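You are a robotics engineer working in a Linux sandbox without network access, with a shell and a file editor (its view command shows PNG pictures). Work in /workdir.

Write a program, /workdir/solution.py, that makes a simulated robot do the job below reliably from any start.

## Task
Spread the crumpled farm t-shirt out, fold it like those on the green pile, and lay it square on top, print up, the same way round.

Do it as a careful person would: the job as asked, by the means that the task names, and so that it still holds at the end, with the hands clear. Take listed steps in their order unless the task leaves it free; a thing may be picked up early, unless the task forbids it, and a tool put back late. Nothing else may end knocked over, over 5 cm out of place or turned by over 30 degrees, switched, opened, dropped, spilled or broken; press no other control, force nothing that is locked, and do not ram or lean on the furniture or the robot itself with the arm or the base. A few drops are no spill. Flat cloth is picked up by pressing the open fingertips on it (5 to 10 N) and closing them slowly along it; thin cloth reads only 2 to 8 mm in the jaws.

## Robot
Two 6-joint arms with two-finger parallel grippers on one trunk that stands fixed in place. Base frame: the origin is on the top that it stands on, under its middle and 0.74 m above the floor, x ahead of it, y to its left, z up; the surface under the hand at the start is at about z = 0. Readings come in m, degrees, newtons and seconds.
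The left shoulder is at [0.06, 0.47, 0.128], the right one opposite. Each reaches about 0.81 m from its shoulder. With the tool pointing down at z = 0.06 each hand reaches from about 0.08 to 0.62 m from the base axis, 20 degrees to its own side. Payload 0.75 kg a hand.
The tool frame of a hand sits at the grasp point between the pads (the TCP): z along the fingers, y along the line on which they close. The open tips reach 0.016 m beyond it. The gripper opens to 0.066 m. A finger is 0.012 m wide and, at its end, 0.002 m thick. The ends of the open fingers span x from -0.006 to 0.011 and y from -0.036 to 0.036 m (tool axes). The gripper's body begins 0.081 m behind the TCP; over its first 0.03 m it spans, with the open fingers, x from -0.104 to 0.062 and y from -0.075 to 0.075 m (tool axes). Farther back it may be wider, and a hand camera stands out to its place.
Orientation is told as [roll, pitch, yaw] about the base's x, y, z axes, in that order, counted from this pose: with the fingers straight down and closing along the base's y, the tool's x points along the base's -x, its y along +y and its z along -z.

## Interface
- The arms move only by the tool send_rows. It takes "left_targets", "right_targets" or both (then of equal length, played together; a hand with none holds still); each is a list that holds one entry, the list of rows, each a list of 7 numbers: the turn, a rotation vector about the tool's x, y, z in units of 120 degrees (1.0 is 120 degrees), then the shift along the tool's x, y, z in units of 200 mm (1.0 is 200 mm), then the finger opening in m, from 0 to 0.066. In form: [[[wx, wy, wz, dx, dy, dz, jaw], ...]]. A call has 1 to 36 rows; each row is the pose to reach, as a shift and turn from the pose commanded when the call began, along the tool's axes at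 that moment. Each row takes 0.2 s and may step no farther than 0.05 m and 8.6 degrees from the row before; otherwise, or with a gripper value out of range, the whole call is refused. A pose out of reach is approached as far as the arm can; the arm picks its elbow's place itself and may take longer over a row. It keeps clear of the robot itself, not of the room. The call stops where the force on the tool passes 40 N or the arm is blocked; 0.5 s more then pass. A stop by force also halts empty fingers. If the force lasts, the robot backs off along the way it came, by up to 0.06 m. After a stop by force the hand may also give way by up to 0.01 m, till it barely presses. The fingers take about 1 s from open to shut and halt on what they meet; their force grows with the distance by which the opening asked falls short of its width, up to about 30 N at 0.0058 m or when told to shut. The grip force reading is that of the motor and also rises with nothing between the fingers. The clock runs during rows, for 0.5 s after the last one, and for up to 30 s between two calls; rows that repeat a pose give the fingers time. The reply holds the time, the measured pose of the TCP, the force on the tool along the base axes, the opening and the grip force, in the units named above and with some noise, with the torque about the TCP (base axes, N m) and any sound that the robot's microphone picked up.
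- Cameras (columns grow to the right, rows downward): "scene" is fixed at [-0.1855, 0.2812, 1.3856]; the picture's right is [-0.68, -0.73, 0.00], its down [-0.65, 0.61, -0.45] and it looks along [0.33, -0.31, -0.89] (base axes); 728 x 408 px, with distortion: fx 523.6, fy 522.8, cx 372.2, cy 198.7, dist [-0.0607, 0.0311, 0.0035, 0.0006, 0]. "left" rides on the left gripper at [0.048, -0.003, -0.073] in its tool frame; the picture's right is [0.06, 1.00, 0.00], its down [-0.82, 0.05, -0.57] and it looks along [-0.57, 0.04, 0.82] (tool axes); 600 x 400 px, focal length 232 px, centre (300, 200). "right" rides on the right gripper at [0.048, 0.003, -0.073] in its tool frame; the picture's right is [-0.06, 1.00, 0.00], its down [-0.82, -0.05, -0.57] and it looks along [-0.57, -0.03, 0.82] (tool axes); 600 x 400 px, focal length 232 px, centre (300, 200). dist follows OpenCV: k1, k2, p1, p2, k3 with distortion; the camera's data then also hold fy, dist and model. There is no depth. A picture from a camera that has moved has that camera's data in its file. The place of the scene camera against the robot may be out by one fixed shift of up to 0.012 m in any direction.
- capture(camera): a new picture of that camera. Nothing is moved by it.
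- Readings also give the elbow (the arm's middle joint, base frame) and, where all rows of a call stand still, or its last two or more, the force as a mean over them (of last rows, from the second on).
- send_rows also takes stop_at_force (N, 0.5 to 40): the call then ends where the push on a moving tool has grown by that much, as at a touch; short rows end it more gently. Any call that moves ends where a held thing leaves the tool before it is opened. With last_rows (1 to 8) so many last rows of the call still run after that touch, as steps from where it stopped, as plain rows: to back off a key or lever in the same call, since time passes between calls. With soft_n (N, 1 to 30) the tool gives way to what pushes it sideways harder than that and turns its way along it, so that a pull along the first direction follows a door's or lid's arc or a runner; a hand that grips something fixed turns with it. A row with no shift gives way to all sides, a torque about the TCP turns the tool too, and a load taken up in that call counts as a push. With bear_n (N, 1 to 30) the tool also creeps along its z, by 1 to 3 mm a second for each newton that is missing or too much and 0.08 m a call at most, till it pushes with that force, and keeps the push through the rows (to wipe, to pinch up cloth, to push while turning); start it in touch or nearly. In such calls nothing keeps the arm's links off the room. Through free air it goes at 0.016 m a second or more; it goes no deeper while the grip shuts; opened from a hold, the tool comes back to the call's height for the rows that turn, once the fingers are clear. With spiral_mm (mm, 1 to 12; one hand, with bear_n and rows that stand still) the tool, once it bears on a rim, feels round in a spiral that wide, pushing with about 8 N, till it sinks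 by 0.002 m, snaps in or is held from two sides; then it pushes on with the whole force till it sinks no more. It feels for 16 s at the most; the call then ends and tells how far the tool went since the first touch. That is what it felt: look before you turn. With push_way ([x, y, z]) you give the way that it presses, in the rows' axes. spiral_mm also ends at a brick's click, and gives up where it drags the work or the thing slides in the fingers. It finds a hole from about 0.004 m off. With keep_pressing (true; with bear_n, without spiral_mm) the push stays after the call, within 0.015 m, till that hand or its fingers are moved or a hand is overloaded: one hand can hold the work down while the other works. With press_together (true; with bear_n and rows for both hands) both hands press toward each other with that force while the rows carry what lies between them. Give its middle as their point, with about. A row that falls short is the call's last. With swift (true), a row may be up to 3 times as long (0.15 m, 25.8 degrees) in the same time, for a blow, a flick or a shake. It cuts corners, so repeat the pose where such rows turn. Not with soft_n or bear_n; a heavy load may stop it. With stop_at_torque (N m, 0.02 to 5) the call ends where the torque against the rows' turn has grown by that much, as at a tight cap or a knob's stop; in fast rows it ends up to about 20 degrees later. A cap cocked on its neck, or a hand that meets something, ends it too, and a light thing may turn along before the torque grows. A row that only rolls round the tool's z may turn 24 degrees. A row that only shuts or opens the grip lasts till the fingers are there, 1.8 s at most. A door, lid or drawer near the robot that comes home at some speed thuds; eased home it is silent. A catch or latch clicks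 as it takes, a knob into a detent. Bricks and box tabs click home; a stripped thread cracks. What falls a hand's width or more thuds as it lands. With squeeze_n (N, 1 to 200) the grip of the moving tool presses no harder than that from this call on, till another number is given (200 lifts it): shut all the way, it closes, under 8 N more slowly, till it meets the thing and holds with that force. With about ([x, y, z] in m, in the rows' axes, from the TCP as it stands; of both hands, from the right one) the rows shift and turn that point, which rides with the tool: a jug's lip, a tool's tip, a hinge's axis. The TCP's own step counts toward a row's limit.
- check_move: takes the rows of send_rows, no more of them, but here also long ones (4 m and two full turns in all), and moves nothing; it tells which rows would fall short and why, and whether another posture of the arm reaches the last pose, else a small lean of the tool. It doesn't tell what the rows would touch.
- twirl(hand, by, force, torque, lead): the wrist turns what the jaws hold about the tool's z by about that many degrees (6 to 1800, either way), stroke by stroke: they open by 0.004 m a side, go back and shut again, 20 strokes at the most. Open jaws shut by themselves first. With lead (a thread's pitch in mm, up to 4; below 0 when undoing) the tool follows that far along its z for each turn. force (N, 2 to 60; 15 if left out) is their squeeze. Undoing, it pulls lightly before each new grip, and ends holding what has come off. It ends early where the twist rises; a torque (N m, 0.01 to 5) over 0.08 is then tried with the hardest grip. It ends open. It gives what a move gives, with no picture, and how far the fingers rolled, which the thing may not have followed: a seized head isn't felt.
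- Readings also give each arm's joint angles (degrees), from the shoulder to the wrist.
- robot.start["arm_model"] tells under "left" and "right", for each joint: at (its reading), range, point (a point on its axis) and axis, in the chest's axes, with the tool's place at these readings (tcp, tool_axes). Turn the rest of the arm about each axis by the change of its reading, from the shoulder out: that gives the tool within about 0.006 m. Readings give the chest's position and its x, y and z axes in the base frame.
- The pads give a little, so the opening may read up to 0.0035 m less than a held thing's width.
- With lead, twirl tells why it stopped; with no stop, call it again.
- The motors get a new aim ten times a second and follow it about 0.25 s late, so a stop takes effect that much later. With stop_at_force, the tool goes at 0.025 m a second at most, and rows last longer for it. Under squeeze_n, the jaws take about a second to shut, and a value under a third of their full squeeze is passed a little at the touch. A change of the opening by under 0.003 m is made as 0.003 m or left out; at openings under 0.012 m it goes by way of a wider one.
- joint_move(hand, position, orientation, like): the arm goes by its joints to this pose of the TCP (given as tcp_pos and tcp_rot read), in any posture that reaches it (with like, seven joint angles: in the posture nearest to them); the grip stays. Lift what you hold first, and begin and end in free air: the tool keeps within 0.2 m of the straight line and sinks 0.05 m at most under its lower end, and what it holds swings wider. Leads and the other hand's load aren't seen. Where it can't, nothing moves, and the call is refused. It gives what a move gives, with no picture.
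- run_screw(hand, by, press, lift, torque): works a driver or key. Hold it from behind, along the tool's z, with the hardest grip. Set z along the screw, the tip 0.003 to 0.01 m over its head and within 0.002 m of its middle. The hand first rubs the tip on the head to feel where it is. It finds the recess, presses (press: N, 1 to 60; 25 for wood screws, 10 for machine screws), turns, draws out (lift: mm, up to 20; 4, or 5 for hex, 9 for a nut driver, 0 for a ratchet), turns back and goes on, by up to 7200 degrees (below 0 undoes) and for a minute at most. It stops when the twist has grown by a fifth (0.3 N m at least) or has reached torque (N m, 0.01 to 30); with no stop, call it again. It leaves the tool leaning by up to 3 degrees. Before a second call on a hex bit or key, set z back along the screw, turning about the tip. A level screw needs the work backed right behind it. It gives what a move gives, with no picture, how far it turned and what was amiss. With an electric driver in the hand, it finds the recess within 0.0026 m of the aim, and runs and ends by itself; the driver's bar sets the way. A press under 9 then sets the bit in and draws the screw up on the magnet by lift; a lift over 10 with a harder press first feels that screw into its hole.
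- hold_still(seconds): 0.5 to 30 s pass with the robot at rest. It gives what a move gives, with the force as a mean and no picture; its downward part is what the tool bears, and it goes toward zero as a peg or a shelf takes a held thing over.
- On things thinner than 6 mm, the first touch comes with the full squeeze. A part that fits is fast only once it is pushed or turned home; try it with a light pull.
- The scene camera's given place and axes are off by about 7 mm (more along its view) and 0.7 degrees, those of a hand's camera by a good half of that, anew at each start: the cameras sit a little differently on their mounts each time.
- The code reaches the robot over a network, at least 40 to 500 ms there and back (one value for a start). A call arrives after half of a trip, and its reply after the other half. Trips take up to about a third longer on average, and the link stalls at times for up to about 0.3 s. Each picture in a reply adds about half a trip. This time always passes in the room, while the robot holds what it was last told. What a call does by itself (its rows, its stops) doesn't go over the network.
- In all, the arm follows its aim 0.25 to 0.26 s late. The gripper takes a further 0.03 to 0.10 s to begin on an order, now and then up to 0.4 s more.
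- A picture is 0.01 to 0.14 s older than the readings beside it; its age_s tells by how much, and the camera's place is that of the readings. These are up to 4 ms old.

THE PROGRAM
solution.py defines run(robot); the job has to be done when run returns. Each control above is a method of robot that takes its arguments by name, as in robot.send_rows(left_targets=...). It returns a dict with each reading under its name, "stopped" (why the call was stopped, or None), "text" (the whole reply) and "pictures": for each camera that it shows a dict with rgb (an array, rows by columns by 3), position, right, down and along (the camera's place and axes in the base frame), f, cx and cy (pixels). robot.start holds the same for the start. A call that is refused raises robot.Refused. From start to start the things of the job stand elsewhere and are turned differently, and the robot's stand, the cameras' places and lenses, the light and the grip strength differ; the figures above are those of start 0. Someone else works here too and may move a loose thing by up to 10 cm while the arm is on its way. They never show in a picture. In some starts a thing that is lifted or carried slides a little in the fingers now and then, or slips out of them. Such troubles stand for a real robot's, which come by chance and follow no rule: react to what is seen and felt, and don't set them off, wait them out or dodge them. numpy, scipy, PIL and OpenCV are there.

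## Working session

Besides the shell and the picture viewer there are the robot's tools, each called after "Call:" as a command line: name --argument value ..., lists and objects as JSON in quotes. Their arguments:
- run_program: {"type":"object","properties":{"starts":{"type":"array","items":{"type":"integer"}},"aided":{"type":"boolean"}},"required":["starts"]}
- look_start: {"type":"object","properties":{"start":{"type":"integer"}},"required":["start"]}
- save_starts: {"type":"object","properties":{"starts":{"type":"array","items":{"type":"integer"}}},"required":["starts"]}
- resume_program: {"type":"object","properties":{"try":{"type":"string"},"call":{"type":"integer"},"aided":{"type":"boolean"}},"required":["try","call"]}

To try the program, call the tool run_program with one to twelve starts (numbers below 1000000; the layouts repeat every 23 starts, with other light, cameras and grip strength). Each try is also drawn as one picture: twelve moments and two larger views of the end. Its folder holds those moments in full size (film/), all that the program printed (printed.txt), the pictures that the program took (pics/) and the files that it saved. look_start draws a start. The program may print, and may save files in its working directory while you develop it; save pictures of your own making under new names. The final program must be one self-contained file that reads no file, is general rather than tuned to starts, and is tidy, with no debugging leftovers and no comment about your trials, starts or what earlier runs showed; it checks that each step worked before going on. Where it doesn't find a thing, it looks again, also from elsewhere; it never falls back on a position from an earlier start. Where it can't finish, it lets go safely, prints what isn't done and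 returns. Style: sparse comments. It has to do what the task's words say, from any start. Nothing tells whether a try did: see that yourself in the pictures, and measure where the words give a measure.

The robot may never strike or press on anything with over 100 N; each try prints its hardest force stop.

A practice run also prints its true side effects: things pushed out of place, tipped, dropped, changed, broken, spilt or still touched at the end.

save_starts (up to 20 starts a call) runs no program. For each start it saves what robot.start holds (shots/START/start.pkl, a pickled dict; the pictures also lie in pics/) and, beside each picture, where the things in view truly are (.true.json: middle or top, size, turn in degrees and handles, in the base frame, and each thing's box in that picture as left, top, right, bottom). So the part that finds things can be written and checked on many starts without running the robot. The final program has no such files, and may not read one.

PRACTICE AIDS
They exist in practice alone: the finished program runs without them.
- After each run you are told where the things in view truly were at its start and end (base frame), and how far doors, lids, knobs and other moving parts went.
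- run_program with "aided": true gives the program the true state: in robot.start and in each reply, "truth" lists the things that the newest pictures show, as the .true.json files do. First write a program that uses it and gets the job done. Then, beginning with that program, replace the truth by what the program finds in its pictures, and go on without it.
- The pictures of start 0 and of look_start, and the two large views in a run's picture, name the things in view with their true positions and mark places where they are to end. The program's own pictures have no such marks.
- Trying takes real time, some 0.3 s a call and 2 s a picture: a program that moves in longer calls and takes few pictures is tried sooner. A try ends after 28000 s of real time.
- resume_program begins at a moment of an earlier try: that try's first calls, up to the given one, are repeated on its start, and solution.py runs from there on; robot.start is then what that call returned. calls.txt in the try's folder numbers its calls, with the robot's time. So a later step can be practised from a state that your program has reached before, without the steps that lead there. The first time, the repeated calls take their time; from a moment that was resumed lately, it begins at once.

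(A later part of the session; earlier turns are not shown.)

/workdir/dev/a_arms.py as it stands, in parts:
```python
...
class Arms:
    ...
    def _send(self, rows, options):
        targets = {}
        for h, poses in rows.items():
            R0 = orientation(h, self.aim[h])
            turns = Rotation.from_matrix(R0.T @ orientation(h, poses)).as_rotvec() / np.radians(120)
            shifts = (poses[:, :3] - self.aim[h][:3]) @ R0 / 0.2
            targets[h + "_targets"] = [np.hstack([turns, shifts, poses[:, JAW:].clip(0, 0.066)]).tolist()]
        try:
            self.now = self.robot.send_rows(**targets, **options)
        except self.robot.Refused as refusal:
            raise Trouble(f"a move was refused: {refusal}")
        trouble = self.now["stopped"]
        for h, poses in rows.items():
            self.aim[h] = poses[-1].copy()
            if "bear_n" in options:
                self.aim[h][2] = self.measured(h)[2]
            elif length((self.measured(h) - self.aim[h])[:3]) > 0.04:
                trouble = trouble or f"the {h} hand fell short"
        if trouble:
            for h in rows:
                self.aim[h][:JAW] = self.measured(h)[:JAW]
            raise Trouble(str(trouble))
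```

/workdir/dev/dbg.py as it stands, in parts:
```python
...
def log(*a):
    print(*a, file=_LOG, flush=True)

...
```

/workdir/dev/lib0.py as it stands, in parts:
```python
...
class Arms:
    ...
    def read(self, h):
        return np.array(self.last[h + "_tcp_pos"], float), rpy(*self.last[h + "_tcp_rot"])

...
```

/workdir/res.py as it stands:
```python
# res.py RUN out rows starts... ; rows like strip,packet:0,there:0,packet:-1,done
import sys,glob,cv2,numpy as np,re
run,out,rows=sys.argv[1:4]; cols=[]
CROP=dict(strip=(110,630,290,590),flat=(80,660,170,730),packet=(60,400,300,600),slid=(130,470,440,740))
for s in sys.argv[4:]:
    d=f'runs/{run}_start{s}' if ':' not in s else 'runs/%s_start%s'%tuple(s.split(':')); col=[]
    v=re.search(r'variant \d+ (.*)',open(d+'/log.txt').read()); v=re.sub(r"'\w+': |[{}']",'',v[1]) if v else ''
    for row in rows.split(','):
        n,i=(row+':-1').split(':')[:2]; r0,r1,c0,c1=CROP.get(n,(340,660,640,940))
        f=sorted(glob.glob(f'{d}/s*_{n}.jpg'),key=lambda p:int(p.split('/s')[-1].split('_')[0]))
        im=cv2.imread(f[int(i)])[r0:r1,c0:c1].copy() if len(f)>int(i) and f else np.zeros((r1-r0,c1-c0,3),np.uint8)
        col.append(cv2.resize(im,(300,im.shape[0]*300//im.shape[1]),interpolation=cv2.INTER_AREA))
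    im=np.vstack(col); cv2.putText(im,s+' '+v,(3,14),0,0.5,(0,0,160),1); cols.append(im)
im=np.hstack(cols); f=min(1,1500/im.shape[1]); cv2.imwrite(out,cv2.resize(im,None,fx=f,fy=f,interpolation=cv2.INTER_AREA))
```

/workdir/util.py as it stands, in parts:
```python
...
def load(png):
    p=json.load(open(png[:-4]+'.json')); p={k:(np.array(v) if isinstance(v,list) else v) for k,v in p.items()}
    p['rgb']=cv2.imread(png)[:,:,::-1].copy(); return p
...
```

View /workdir/runs/020_start20/film.png

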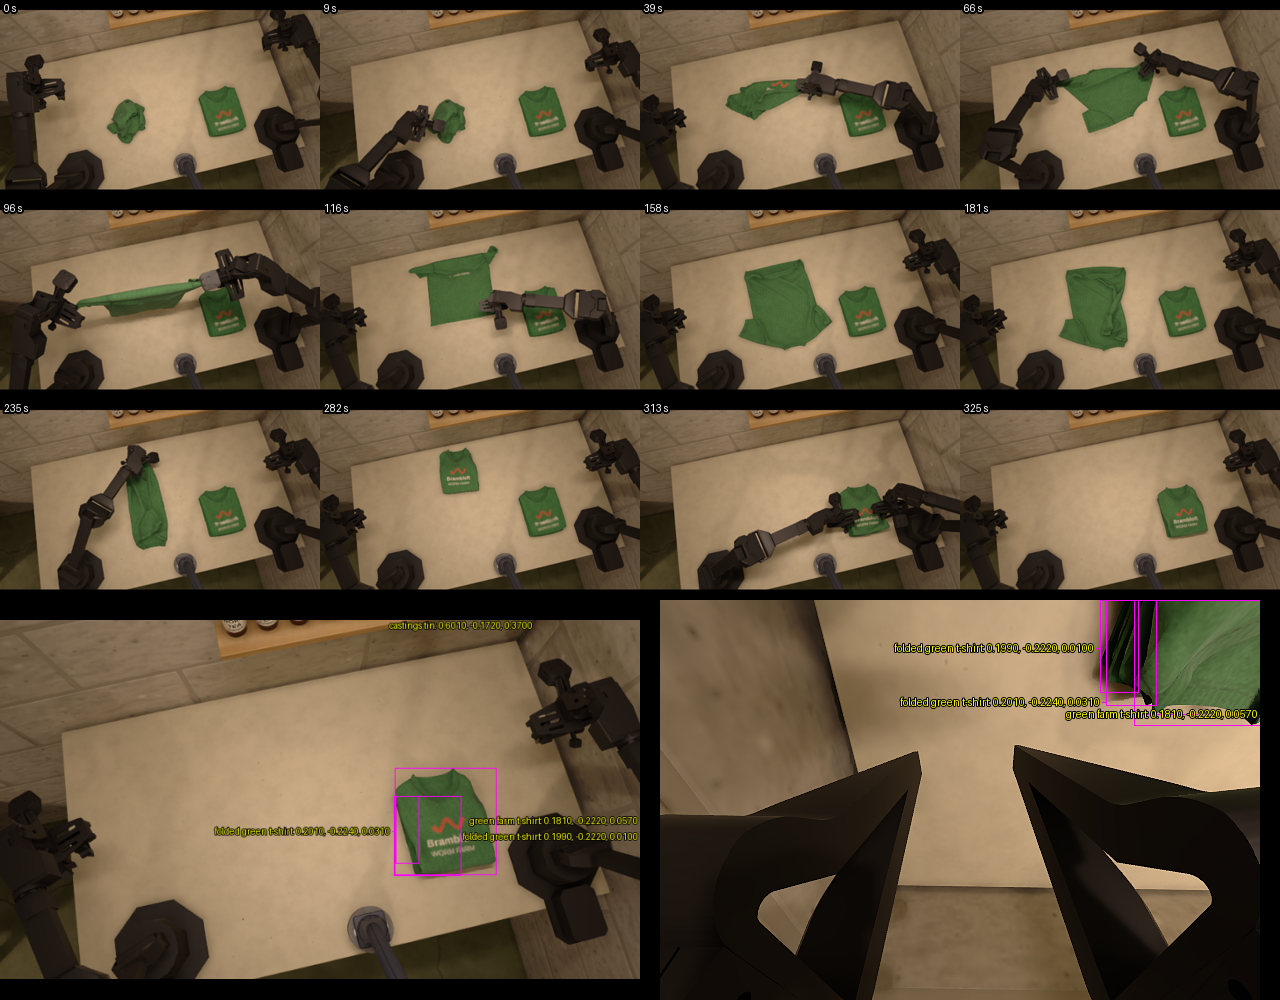

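```bash
cd /workdir && python res.py 020 v/a.jpg flat,packet,slid,short,done 7 8 11 19 22 18; ls runs/020_start12/*.jpg; grep -E '^(state|err|trouble|   FLAT|   MISSED)' runs/020_start12/log.txt; for s in 1 7 8 11 14 16 18 19 20 21 22; do echo "--- $s"; grep -E '^(state|   FLAT|   sleeve|   too|   PROFILE|   rest|   hem)' runs/020_start$s/log.txt | cut -c1-110 | tail -n +3; done
```

```text
runs/020_start12/s001_heap.jpg
runs/020_start12/s002_line.jpg
runs/020_start12/s003_laid.jpg
runs/020_start12/s004_line.jpg
runs/020_start12/s005_laid.jpg
runs/020_start12/s006_line.jpg
runs/020_start12/s007_laid.jpg
state 0.17 106 0.0 None 0 0
state 0.48 151 0.83 [False  True  True False] 0 0
err [0.036 0.002 0.05  0.072] False
state 0.52 212 0.9 [False  True  True  True] 179 0
err [0.021 0.018 0.019 0.006] False
state 0.53 149 0.86 [ True False  True  True] 0 0
err [0.051 0.02  0.019 0.014] False
state 0.63 211 0.96 [ True  True  True  True] 0 0
--- 1
state 0.67 217 0.95 [ True False  True  True] 214 0
state 0.63 213 0.9 [ True False  True  True] 0 0
state 0.63 208 0.94 [ True  True  True  True] 0 0
state 0.92 177 0.95 [ True  True False  True] 0 0
   FLAT 0.412 [[0.348, -0.192], [0.329, 0.241]]
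   sleeve 1 0.328 0.241
   too wide -0.0
   PROFILE fold_sleeve 1 [0.51 0.13] 176.4   91  116   90   76   78   81   78
   hem 1 [0.041 0.137]
   PROFILE fold_hem 1 [0.513 0.133] 177.2   87  102   94   92   92   89   84
   sleeve -1 0.349 0.191
   too wide 0.001
   PROFILE fold_sleeve -1 [0.511 0.137] 178.0   87  142  106   79   77   81   77
   hem -1 [ 0.055 -0.158]
   PROFILE fold_hem -1 [0.512 0.137] 178.1   53   62   70   74   76   80   79
--- 7
state 0.64 209 0.93 [ True  True  True  True] 0 0
state 0.93 176 0.95 [ True  True False  True] 0 0
   FLAT 0.418 [[0.339, -0.186], [0.328, 0.243]]
   sleeve 1 0.327 0.243
   too wide -0.014
   PROFILE fold_sleeve 1 [0.519 0.153] 175.6   72  103   76   61   65   68   68
   hem 1 [0.066 0.13 ]
   PROFILE fold_hem 1 [0.529 0.162] 177.8   86   95   87   85   81   75   69
   sleeve -1 0.338 0.186
   too wide 0.01
   PROFILE fold_sleeve -1 [0.529 0.163] 178.2  115  143  109   95   95   96   88
   hem -1 [ 0.031 -0.148]
   PROFILE fold_hem -1 [0.529 0.162] 178.0   79   93   97   97   97   97   88
--- 8
state 0.63 212 0.93 [ True  True  True  True] 0 0
state 0.91 179 0.94 [ True  True False  True] 0 0
   FLAT 0.423 [[0.347, -0.185], [0.354, 0.2]]
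   sleeve 1 0.355 0.198
   too wide 0.007
   PROFILE fold_sleeve 1 [0.507 0.121] 178.4   88  143  124  110   90   80   82
   hem 1 [0.05 0.15]
   PROFILE fold_hem 1 [0.509 0.124] 179.0   76   91  100  102   97   98   93
   sleeve -1 0.348 0.184
   too wide 0.006
   PROFILE fold_sleeve -1 [0.506 0.129] 180.1   92  154  126   95   72   74   75
   hem -1 [ 0.061 -0.16 ]
   PROFILE fold_hem -1 [0.505 0.132] 180.4   74   69   74   76   75   73   75
--- 11
state 0.54 211 0.9 [ True False  True  True] 0 0
state 0.64 215 0.93 [ True  True  True  True] 0 0
state 0.93 182 0.94 [ True  True  True False] 0 0
   FLAT 0.425 [[0.322, -0.237], [0.349, 0.209]]
   sleeve 1 0.349 0.209
   too wide 0.006
   PROFILE fold_sleeve 1 [0.504 0.149] 182.1   77  148  124  100   77   76   70
   hem 1 [0.061 0.156]
   PROFILE fold_hem 1 [0.509 0.157] 183.6   75   93   96   98   95   92   85
   sleeve -1 0.32 0.237
   too wide -0.008
   PROFILE fold_sleeve -1 [0.508 0.158] 183.6  106  135   77   69   68   68   67
   hem -1 [ 0.051 -0.152]
   PROFILE fold_hem -1 [0.508 0.158] 183.6   46   61   66   69   69   69   67
--- 14
state 0.61 211 0.92 [ True  True  True  True] 0 0
state 0.93 175 0.96 [ True  True  True  True] 0 0
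   FLAT 0.411 [[0.325, -0.236], [0.32, 0.234]]
   sleeve 1 0.32 0.234
   too wide -0.009
   PROFILE fold_sleeve 1 [0.516 0.14 ] 174.2   68  135   86   57   58   69   74
   hem 1 [0.072 0.15 ]
   PROFILE fold_hem 1 [0.531 0.159] 178.3   71   80   95   98   95   92   87
   sleeve -1 0.323 0.238
   too wide 0.001
   PROFILE fold_sleeve -1 [0.531 0.159] 178.4   96  123   79   77   76   77   75
   hem -1 [ 0.048 -0.152]
   PROFILE fold_hem -1 [0.531 0.156] 177.9   59   75   78   78   77   77   75
--- 16
state 0.65 180 0.95 [ True  True  True  True] 0 0
state 0.94 177 0.95 [ True  True  True  True] 0 0
   FLAT 0.419 [[0.329, -0.226], [0.322, 0.233]]
   sleeve 1 0.32 0.233
   too wide -0.006
   PROFILE fold_sleeve 1 [0.513 0.134] 176.7   65  141   95   64   67   73   74
   hem 1 [0.076 0.149]
   PROFILE fold_hem 1 [0.529 0.155] 181.0   80   91   94   91   93   90   87
   sleeve -1 0.33 0.227
   too wide -0.006
   PROFILE fold_sleeve -1 [0.528 0.155] 181.1   82  147  103   72   70   73   73
   hem -1 [ 0.06  -0.154]
   PROFILE fold_hem -1 [0.528 0.154] 180.9   79   76   77   74   71   74   72
--- 18
state 0.64 172 0.93 [ True  True  True  True] 0 0
state 0.95 181 0.96 [ True  True  True  True] 0 0
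   FLAT 0.421 [[0.321, -0.237], [0.329, 0.24]]
   sleeve 1 0.331 0.24
   too wide 0.006
   PROFILE fold_sleeve 1 [0.507 0.129] 181.0   95  126   91   80   83   88   91
   hem 1 [0.051 0.143]
   PROFILE fold_hem 1 [0.514 0.138] 182.6   79   90   93   95   96   99   98
   sleeve -1 0.323 0.235
   too wide -0.007
   PROFILE fold_sleeve -1 [0.513 0.138] 182.7  103  126   70   64   65   66   65
   hem -1 [ 0.061 -0.146]
   PROFILE fold_hem -1 [0.513 0.138] 182.6   51   51   62   64   65   67   65
--- 19
state 0.6 203 0.9 [ True  True  True  True] 0 0
state 0.87 180 0.91 [ True  True False  True] 0 0
   FLAT 0.399 [[0.354, -0.187], [0.341, 0.214]]
   sleeve 1 0.342 0.214
   too wide -0.007
   PROFILE fold_sleeve 1 [0.5   0.126] 178.3   84  129  114   92   69   63   55
   hem 1 [0.049 0.136]
   PROFILE fold_hem 1 [0.51  0.144] 181.7   87   92   96   94   92   87   81
   sleeve -1 0.355 0.185
   too wide 0.008
   PROFILE fold_sleeve -1 [0.504 0.152] 184.3   83  160  118   89   85   83   74
   hem -1 [ 0.059 -0.173]
   PROFILE fold_hem -1 [0.511 0.145] 182.6   61   75   81   83   82   84   79
--- 20
state 0.65 152 0.95 [ True  True  True  True] 0 0
state 0.93 181 0.95 [ True  True  True False] 0 0
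   FLAT 0.422 [[0.311, -0.234], [0.344, 0.207]]
   sleeve 1 0.345 0.207
   too wide 0.015
   PROFILE fold_sleeve 1 [0.519 0.135] 179.3   87  132  106   84   86   89   83
   hem 1 [0.047 0.137]
   PROFILE fold_hem 1 [0.522 0.135] 179.5   71   91   95   96   96   94   85
   sleeve -1 0.316 0.231
   too wide -0.003
   PROFILE fold_sleeve -1 [0.521 0.136] 179.6  108  127   72   71   71   75   73
   hem -1 [ 0.059 -0.147]
   PROFILE fold_hem -1 [0.522 0.133] 179.2   59   66   72   74   73   75   74
--- 21
state 0.63 206 0.96 [ True  True  True  True] 0 0
state 0.96 178 0.96 [ True  True  True  True] 0 0
   FLAT 0.427 [[0.32, -0.238], [0.328, 0.247]]
   sleeve 1 0.33 0.245
   too wide -0.01
   PROFILE fold_sleeve 1 [0.512 0.131] 177.3   90  119   86   70   72   70   69
   hem 1 [0.05  0.135]
   PROFILE fold_hem 1 [0.512 0.131] 177.4   86   74   74   76   74   71   68
   sleeve -1 0.321 0.237
   PROFILE fold_sleeve -1 [0.512 0.131] 177.3  152  155  155  156  207  229  165
   hem -1 [ 0.003 -0.141]
   PROFILE fold_hem -1 [0.513 0.129] 176.9   81  100  129  144  206  219  156
   rest -1 [ 0.31  -0.233]
   PROFILE tuck_in -1 [0.512 0.131] 177.9   72   72   70   66   64   62   58
   rest2 -1 [-0.093 -0.1  ] [0.215 0.071]
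--- 22
state 0.66 215 0.95 [ True  True  True  True] 0 0
state 0.91 179 0.94 [ True  True False  True] 0 0
   FLAT 0.423 [[0.353, -0.188], [0.355, 0.199]]
   sleeve 1 0.355 0.197
   too wide 0.007
   PROFILE fold_sleeve 1 [0.512 0.124] 177.9   86  139  120  101   80   63   62
   hem 1 [0.053 0.148]
   PROFILE fold_hem 1 [0.516 0.128] 178.7   75   97  100   94   89   80   83
   sleeve -1 0.348 0.184
   too wide -0.015
   PROFILE fold_sleeve -1 [0.515 0.131] 179.4  104  113  102   93   79   60   54
   hem -1 [ 0.021 -0.121]
   PROFILE fold_hem -1 [0.516 0.126] 178.4   67   84   93   92   85   75   73
```

View /workdir/v/a.jpg

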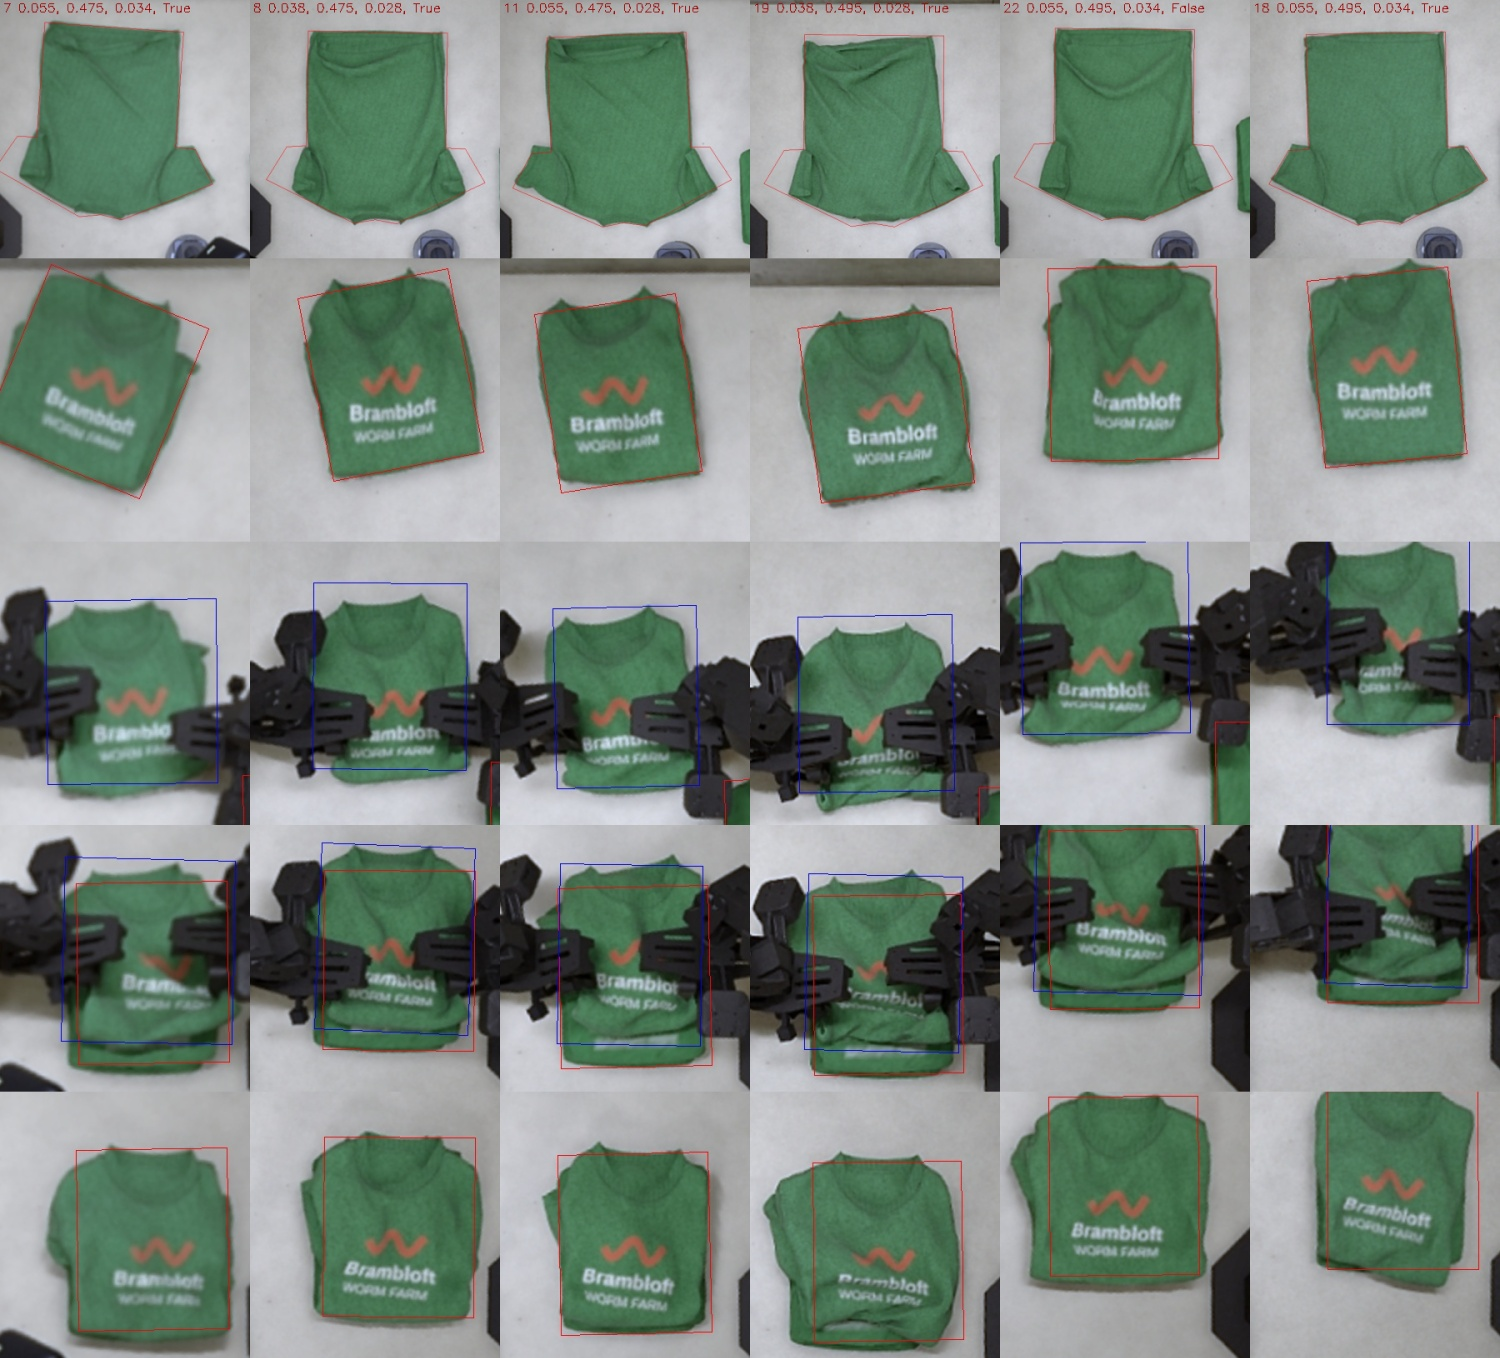

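```bash
cd /workdir && for s in 19 20 22 8 11; do echo "--- $s"; awk '/HELD/{p=1} p' runs/020_start$s/log.txt | grep send_rows | head -7 | sed -E 's/wall=[0-9]+ stop=None //; s/send_rows //; s/ g=[0-9.]+//g' | cut -c1-230; done; python - <<'E'
import cv2,glob,numpy as np
rows=[]
for s in (19,22,8):
    r=[]
    for n in ('short','near','there','done'):
        im=cv2.imread(glob.glob(f'runs/020_start{s}/s*_{n}.jpg')[0])[300:660,600:960]; r.append(im)
    rows.append(np.hstack(r))
cv2.imwrite('v/a.jpg',np.vstack(rows))
E
```

```text
--- 19
#129 t=306.3 [] | l p=[0.2724, 0.0459, 0.0371] r=[-24.7, 5.3, -0.3] F=[-1.9, 3.3, 2.2] w=0.0062 | r p=[0.2867, -0.0808, 0.0366] r=[-15.2, -7.2, -178.1] F=[2.7, 5.1, -1.8] w=0.0064 
#131 t=309.1 ['swift'] | l p=[0.1199, -0.1554, 0.0898] r=[-35.9, 7.1, -3.8] F=[0.8, -0.9, 2.0] w=0.0061 | r p=[0.1128, -0.28, 0.0863] r=[-5.2, -24.9, 179.5] F=[0.6, 1.1, 1.7] w=0.0062 
#133 t=311.2 [] | l p=[0.1105, -0.162, 0.0804] r=[-39.1, 6.9, -3.4] F=[2.1, -6.0, 2.4] w=0.0061 | r p=[0.0959, -0.2835, 0.0847] r=[-1.2, -25.7, 179.1] F=[2.0, 1.2, 1.6] w=0.0062 
#135 t=313.1 [] | l p=[0.1073, -0.1631, 0.0756] r=[-40.2, 6.2, -2.8] F=[2.6, -4.8, 4.9] w=0.0062 | r p=[0.0871, -0.2822, 0.0723] r=[-1.0, -23.3, 178.7] F=[3.1, 2.7, 4.1] w=0.0062 
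#137 t=316.1 [] | l p=[0.0993, -0.1371, 0.077] r=[-40.0, 6.0, -3.2] F=[2.0, -8.7, 3.1] w=0.0371 | r p=[0.0883, -0.3009, 0.0733] r=[-1.3, -23.1, 178.8] F=[0.9, 3.9, 0.6] w=0.0384 
#138 t=317.5 [] | l p=[0.0973, -0.1249, 0.098] r=[-37.8, 6.1, -3.5] F=[-0.5, 0.3, -3.5] w=0.0376 | r p=[0.0909, -0.3064, 0.1111] r=[5.5, -30.4, 177.2] F=[-0.9, -2.6, 0.0] w=0.0383 
#139 t=319.1 [] | l p=[0.155, -0.0704, 0.1402] r=[-39.3, 2.1, -1.9] F=[1.2, -5.4, -0.6] w=0.0376 | r p=[0.1862, -0.3063, 0.1538] r=[-10.1, -29.2, -179.0] F=[-3.1, -1.2, -0.7] w=0.0383 
--- 20
#135 t=305.6 [] | l p=[0.3451, 0.049, 0.0345] r=[-27.5, 4.9, -1.0] F=[-2.1, 3.5, 0.6] w=0.0061 | r p=[0.3392, -0.0924, 0.0346] r=[-14.7, -4.1, -178.9] F=[3.5, 4.5, -0.9] w=0.0048 
#137 t=308.3 ['swift'] | l p=[0.1814, -0.1646, 0.0816] r=[-38.9, 6.5, -4.0] F=[-0.3, -2.5, 1.8] w=0.0058 | r p=[0.1738, -0.301, 0.0835] r=[-5.0, -24.6, 179.4] F=[1.2, 0.2, 1.7] w=0.0048 
#139 t=310.6 [] | l p=[0.1533, -0.1619, 0.0693] r=[-38.1, 6.7, -3.8] F=[2.6, -8.2, 0.1] w=0.0061 | r p=[0.1473, -0.3012, 0.0819] r=[-4.8, -25.0, 179.6] F=[3.8, 2.6, -0.5] w=0.0048 
#141 t=312.8 [] | l p=[0.1495, -0.1636, 0.0657] r=[-38.9, 6.2, -3.4] F=[1.7, -4.9, 2.2] w=0.0061 | r p=[0.1407, -0.302, 0.0717] r=[-5.5, -22.2, 179.3] F=[3.8, 0.6, 3.5] w=0.0048 
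#143 t=315.5 [] | l p=[0.1399, -0.1358, 0.0614] r=[-38.0, 6.3, -3.9] F=[2.1, -7.7, -0.2] w=0.0377 | r p=[0.1408, -0.3223, 0.0736] r=[-6.4, -22.0, 179.7] F=[1.1, 3.3, 0.4] w=0.0381 
#144 t=316.6 [] | l p=[0.1372, -0.1271, 0.0929] r=[-37.5, 6.4, -4.1] F=[0.1, 1.0, -1.7] w=0.0377 | r p=[0.1423, -0.3264, 0.1089] r=[0.1, -25.6, 178.0] F=[-1.3, -1.6, -1.6] w=0.0381 
#145 t=318.2 [] | l p=[0.2022, -0.0702, 0.1356] r=[-38.8, 1.5, -2.3] F=[2.3, -5.9, -0.4] w=0.0377 | r p=[0.2421, -0.3264, 0.1553] r=[-9.6, -23.9, -179.6] F=[-3.5, 0.1, -1.2] w=0.0381 
--- 22
#146 t=344.6 [] | l p=[0.3437, 0.0699, 0.0329] r=[-27.7, 5.0, -0.8] F=[-3.6, 3.5, 1.2] w=0.0087 | r p=[0.3415, -0.0879, 0.0342] r=[-14.9, -7.6, -178.7] F=[4.2, 3.8, -1.3] w=0.0065 
#148 t=348.4 ['swift'] | l p=[0.1787, -0.1527, 0.0854] r=[-39.2, 6.7, -4.0] F=[0.2, -0.8, 1.7] w=0.0085 | r p=[0.1737, -0.3086, 0.0866] r=[-5.2, -25.0, 179.4] F=[0.5, -0.1, 0.4] w=0.0065 
#150 t=350.9 [] | l p=[0.1505, -0.154, 0.0731] r=[-38.3, 6.8, -3.6] F=[2.8, -7.5, 0.7] w=0.0085 | r p=[0.147, -0.3108, 0.0827] r=[-5.2, -25.3, -179.9] F=[3.0, 1.5, 0.4] w=0.0065 
#152 t=353.1 [] | l p=[0.1474, -0.1557, 0.0711] r=[-39.5, 6.1, -2.5] F=[3.9, -5.3, 4.6] w=0.0085 | r p=[0.1392, -0.3112, 0.0719] r=[-4.9, -22.7, 179.4] F=[3.7, 0.7, 2.1] w=0.0065 
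#154 t=356.2 [] | l p=[0.1314, -0.1274, 0.0623] r=[-38.1, 6.3, -3.6] F=[1.6, -7.0, -1.1] w=0.0377 | r p=[0.1409, -0.3295, 0.0741] r=[-6.5, -22.1, 179.9] F=[1.3, 3.9, 0.2] w=0.0384 
#155 t=357.4 [] | l p=[0.1295, -0.1198, 0.0941] r=[-37.4, 6.4, -3.9] F=[-0.3, 0.6, -1.8] w=0.0376 | r p=[0.1415, -0.3339, 0.112] r=[-0.1, -26.2, 178.4] F=[-0.8, -1.1, -0.7] w=0.0384 
#156 t=359.0 [] | l p=[0.191, -0.0638, 0.1374] r=[-38.8, 1.8, -2.1] F=[2.5, -5.4, 0.0] w=0.0376 | r p=[0.2385, -0.3341, 0.1564] r=[-10.0, -24.4, -179.5] F=[-3.2, -0.7, -1.2] w=0.0384 
--- 8
#136 t=275.2 [] | l p=[0.2716, 0.0394, 0.0365] r=[-27.3, 4.3, -1.2] F=[-2.5, 3.3, 0.6] w=0.0079 | r p=[0.2788, -0.097, 0.0352] r=[-15.2, -7.3, -179.0] F=[4.7, 4.1, -1.7] w=0.0052 
#138 t=277.5 ['swift'] | l p=[0.1142, -0.1576, 0.0866] r=[-39.6, 6.7, -5.1] F=[1.1, -0.8, 1.0] w=0.0075 | r p=[0.108, -0.2923, 0.087] r=[-1.3, -25.7, 178.1] F=[0.5, 0.2, 1.3] w=0.0051 
#140 t=279.0 [] | l p=[0.0914, -0.1604, 0.0849] r=[-39.5, 6.7, -5.1] F=[1.1, -1.4, 1.9] w=0.0075 | r p=[0.0879, -0.2952, 0.0826] r=[-5.4, -31.1, 178.8] F=[3.0, 1.7, 0.1] w=0.0051 
#142 t=280.5 [] | l p=[0.0839, -0.1602, 0.0785] r=[-39.5, 6.0, -4.8] F=[0.5, -1.4, 1.3] w=0.0075 | r p=[0.0773, -0.2958, 0.0719] r=[3.2, -23.4, 176.8] F=[0.0, -2.3, 2.3] w=0.0051 
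#144 t=282.8 [] | l p=[0.0803, -0.1321, 0.0643] r=[-38.0, 6.3, -4.5] F=[0.4, -7.4, 0.2] w=0.038 | r p=[0.0792, -0.3129, 0.0741] r=[3.2, -23.1, 176.9] F=[1.0, 3.6, -0.6] w=0.0376 
#145 t=283.8 [] | l p=[0.0793, -0.1249, 0.0961] r=[-37.4, 6.2, -4.9] F=[-0.6, 0.2, -2.6] w=0.0378 | r p=[0.0824, -0.3187, 0.111] r=[10.4, -29.7, 174.8] F=[-2.2, -0.9, -1.1] w=0.0374 
#146 t=285.1 [] | l p=[0.141, -0.069, 0.1383] r=[-39.0, 2.1, -3.0] F=[1.5, -5.0, 0.3] w=0.0378 | r p=[0.1791, -0.316, 0.1562] r=[-7.0, -30.6, 179.3] F=[-2.9, -1.4, -0.9] w=0.0374 
--- 11
#173 t=350.3 [] | l p=[0.295, 0.0416, 0.0351] r=[-27.6, 4.3, -0.1] F=[-3.4, 3.6, 0.2] w=0.0072 | r p=[0.2979, -0.0924, 0.0333] r=[-14.8, -1.7, -178.5] F=[1.9, 3.3, -0.5] w=0.0036 
#175 t=352.4 ['swift'] | l p=[0.139, -0.1713, 0.0877] r=[-39.6, 6.3, -3.6] F=[0.4, -1.4, 2.6] w=0.0072 | r p=[0.1238, -0.2973, 0.0818] r=[-5.3, -24.9, 180.0] F=[1.5, 0.6, 0.8] w=0.0036 
#177 t=354.0 [] | l p=[0.1114, -0.1636, 0.0708] r=[-38.2, 6.8, -3.2] F=[3.1, -8.1, -0.4] w=0.0072 | r p=[0.095, -0.2942, 0.08] r=[-0.5, -26.2, 179.2] F=[2.4, 2.7, -0.7] w=0.0036 
#179 t=355.3 [] | l p=[0.1082, -0.1622, 0.0634] r=[-38.7, 6.1, -2.8] F=[2.2, -6.3, 0.7] w=0.0072 | r p=[0.0882, -0.2912, 0.0698] r=[-5.5, -27.6, -179.4] F=[1.7, 1.4, 2.9] w=0.0036 
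#181 t=357.5 [] | l p=[0.1019, -0.1327, 0.0637] r=[-38.2, 6.1, -3.4] F=[1.8, -5.8, -2.1] w=0.038 | r p=[0.0895, -0.3099, 0.0735] r=[-7.0, -28.0, -179.2] F=[0.7, 2.9, -0.4] w=0.0376 
#182 t=358.5 [] | l p=[0.1004, -0.123, 0.0963] r=[-37.6, 6.0, -3.5] F=[-0.8, -0.4, -3.5] w=0.038 | r p=[0.0929, -0.314, 0.1101] r=[-0.8, -34.9, 179.1] F=[-0.9, -1.6, -0.9] w=0.0376 
#183 t=359.8 [] | l p=[0.1624, -0.0694, 0.1406] r=[-39.4, 2.1, -1.8] F=[0.9, -5.9, -0.2] w=0.038 | r p=[0.1888, -0.3137, 0.1551] r=[-18.7, -30.4, -176.0] F=[-2.1, -0.5, -0.7] w=0.0376 
```

View /workdir/v/a.jpg

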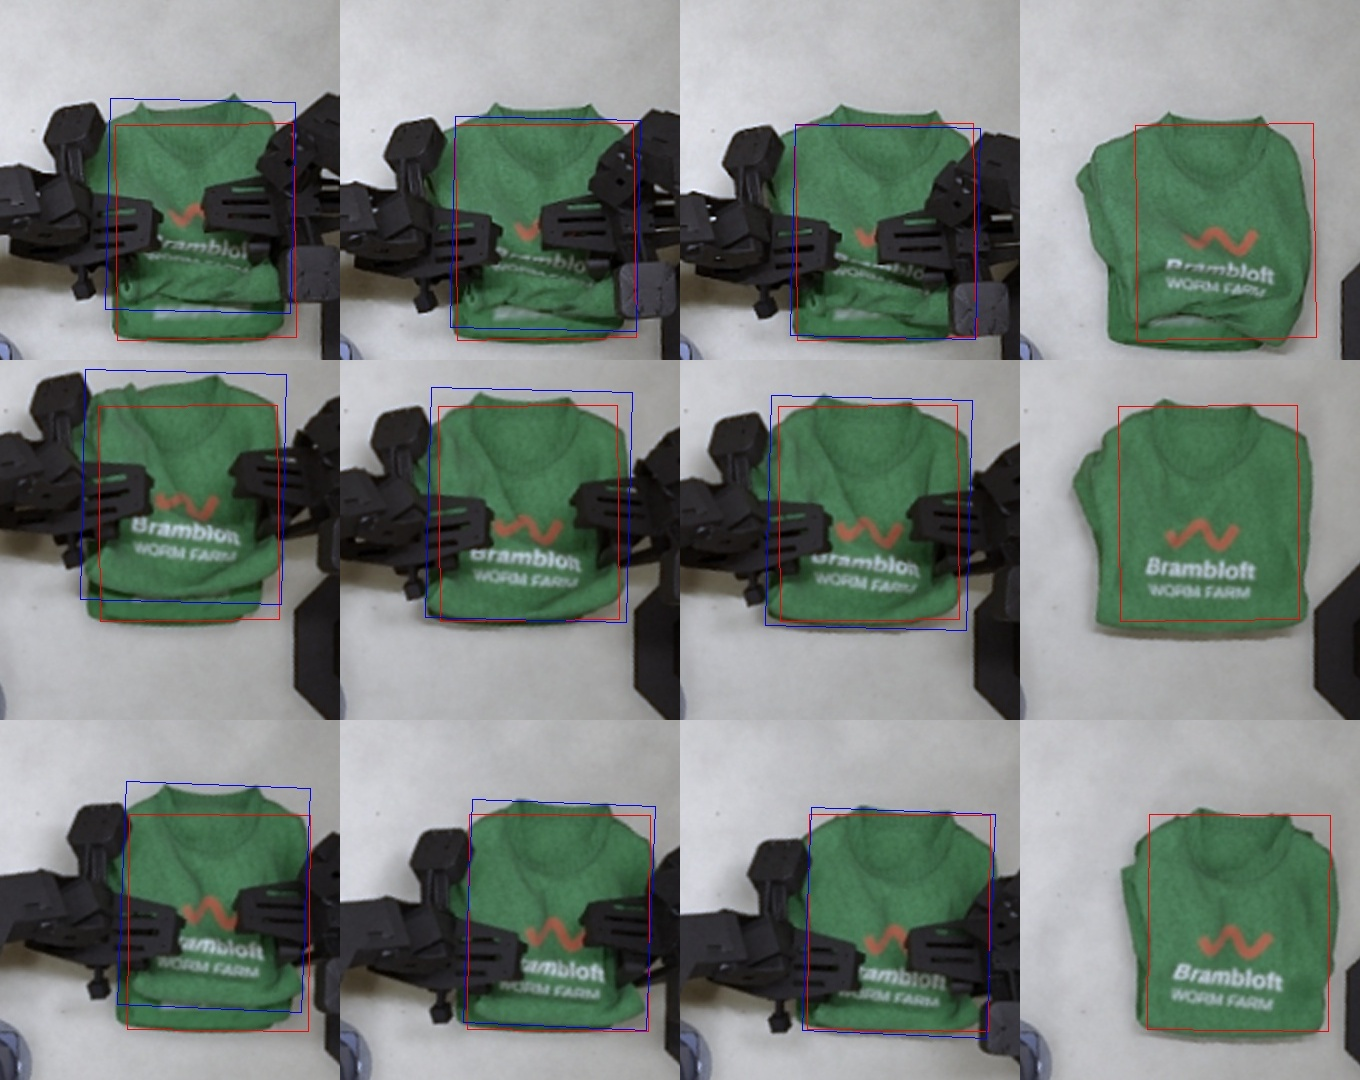

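```bash
cd /workdir && python - <<'E'
import pickle
s=pickle.load(open('shots/0/start.pkl','rb'))
m=s['arm_model']['right']
print(m if not isinstance(m,dict) else {k:(v if k!='joints' else [(j['at'],j['range']) for j in v]) for k,v in m.items()})
E
head -c 600 runs/020_start20/calls.txt
```

```text
{'at': [-0.12, -19.04, 0.0, 91.05, 0.02, 109.04, 0.27], 'range': [[-175.0, 175.0], [-104.0, 70.0], [0.0, 0.0], [2.0, 178.0], [-175.0, 175.0], [-105.0, 126.0], [-175.0, 175.0]], 'point': [[0.06, -0.47, -0.048], [0.06, -0.47, 0.0], [0.06, -0.47, 0.0], [0.0184, -0.4699, 0.3031], [0.2087, -0.4703, 0.3648], [0.3038, -0.4705, 0.3957], [0.3019, -0.4705, 0.291]], 'axis': [[0.0, 0.0, 1.0], [0.0021, 1.0, 0.0], [0.0, 0.0, 0.0], [0.0021, 1.0, 0.0], [0.9511, -0.002, 0.3088], [0.002, 1.0, 0.0004], [-0.0183, 0.0004, -0.9998]], 'slides': [False, False, False, False, False, False, False], 'tcp': [0.3002, -0.4704, 0.196], 'tool_axes': [[-0.9998, 0.0074, 0.0175], [0.0074, 1.0, 0.0003], [-0.0175, 0.0004, -0.9998]]}
1 2.2 s send_rows
2 2.6 s capture
3 3.4 s capture
4 4.1 s capture
5 9.1 s send_rows
6 9.5 s capture
7 11.1 s send_rows
8 14.2 s send_rows
9 20.4 s send_rows
10 26.1 s send_rows
11 27.6 s send_rows
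12 28.9 s send_rows
13 33.0 s send_rows
14 33.4 s capture
15 37.3 s send_rows
16 37.7 s capture
17 39.3 s send_rows
18 42.5 s send_rows
19 46.1 s send_rows
20 46.4 s capture
21 47.9 s send_rows
22 51.2 s send_rows
23 54.9 s send_rows
24 55.9 s send_rows
25 57.1 s send_rows
26 58.3 s send_rows
27 59.4 s send_rows
28 65.5 s send_rows
29 68.1 s send_rows
30 69.4 s send_rows
31 72.9 s send_rows
32 73.3 s
```

```bash
cd /workdir && python - <<'E'
import cv2,glob,numpy as np,re
ims=[];top=[]
for s in (1,7,8,19,22,11,20,18):
    d=f'runs/020_start{s}'
    L=open(d+'/log.txt').read().split('\n')
    side='-1' if s not in (11,20) else '1'
    i=[k for k,l in enumerate(L) if l.startswith(f'   sleeve {side} ')][0]
    n=[int(l.split()[0][1:]) for l in L[i:] if ' pic left' in l][0]
    k=sum(' pic ' in l for l in L if l.startswith('#') and int(l.split()[0][1:])<=n)
    f=[p for p in sorted(glob.glob(d+'/pics/*_left.*')) if not p.endswith('json')]
    m=sum(' pic left' in l for l in L if l.startswith('#') and int(l.split()[0][1:])<=n)
    f=f[m] if len(f)>sum(' pic left' in l for l in L) else f[m-1]
    im=cv2.resize(cv2.imread(f)[0:260,110:490],(370,253)); cv2.putText(im,str(s),(5,20),0,0.7,(0,0,255),2)
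    lay=cv2.imread(sorted(glob.glob(d+'/s*_laid.jpg'))[-1])[40:600,100:800]
    ims.append(np.vstack([im,cv2.resize(lay,(370,296),interpolation=cv2.INTER_AREA)]))
cv2.imwrite('v/a.jpg',np.vstack([np.hstack(ims[:4]),np.hstack(ims[4:])]))
E
```

```text
(no output)
```

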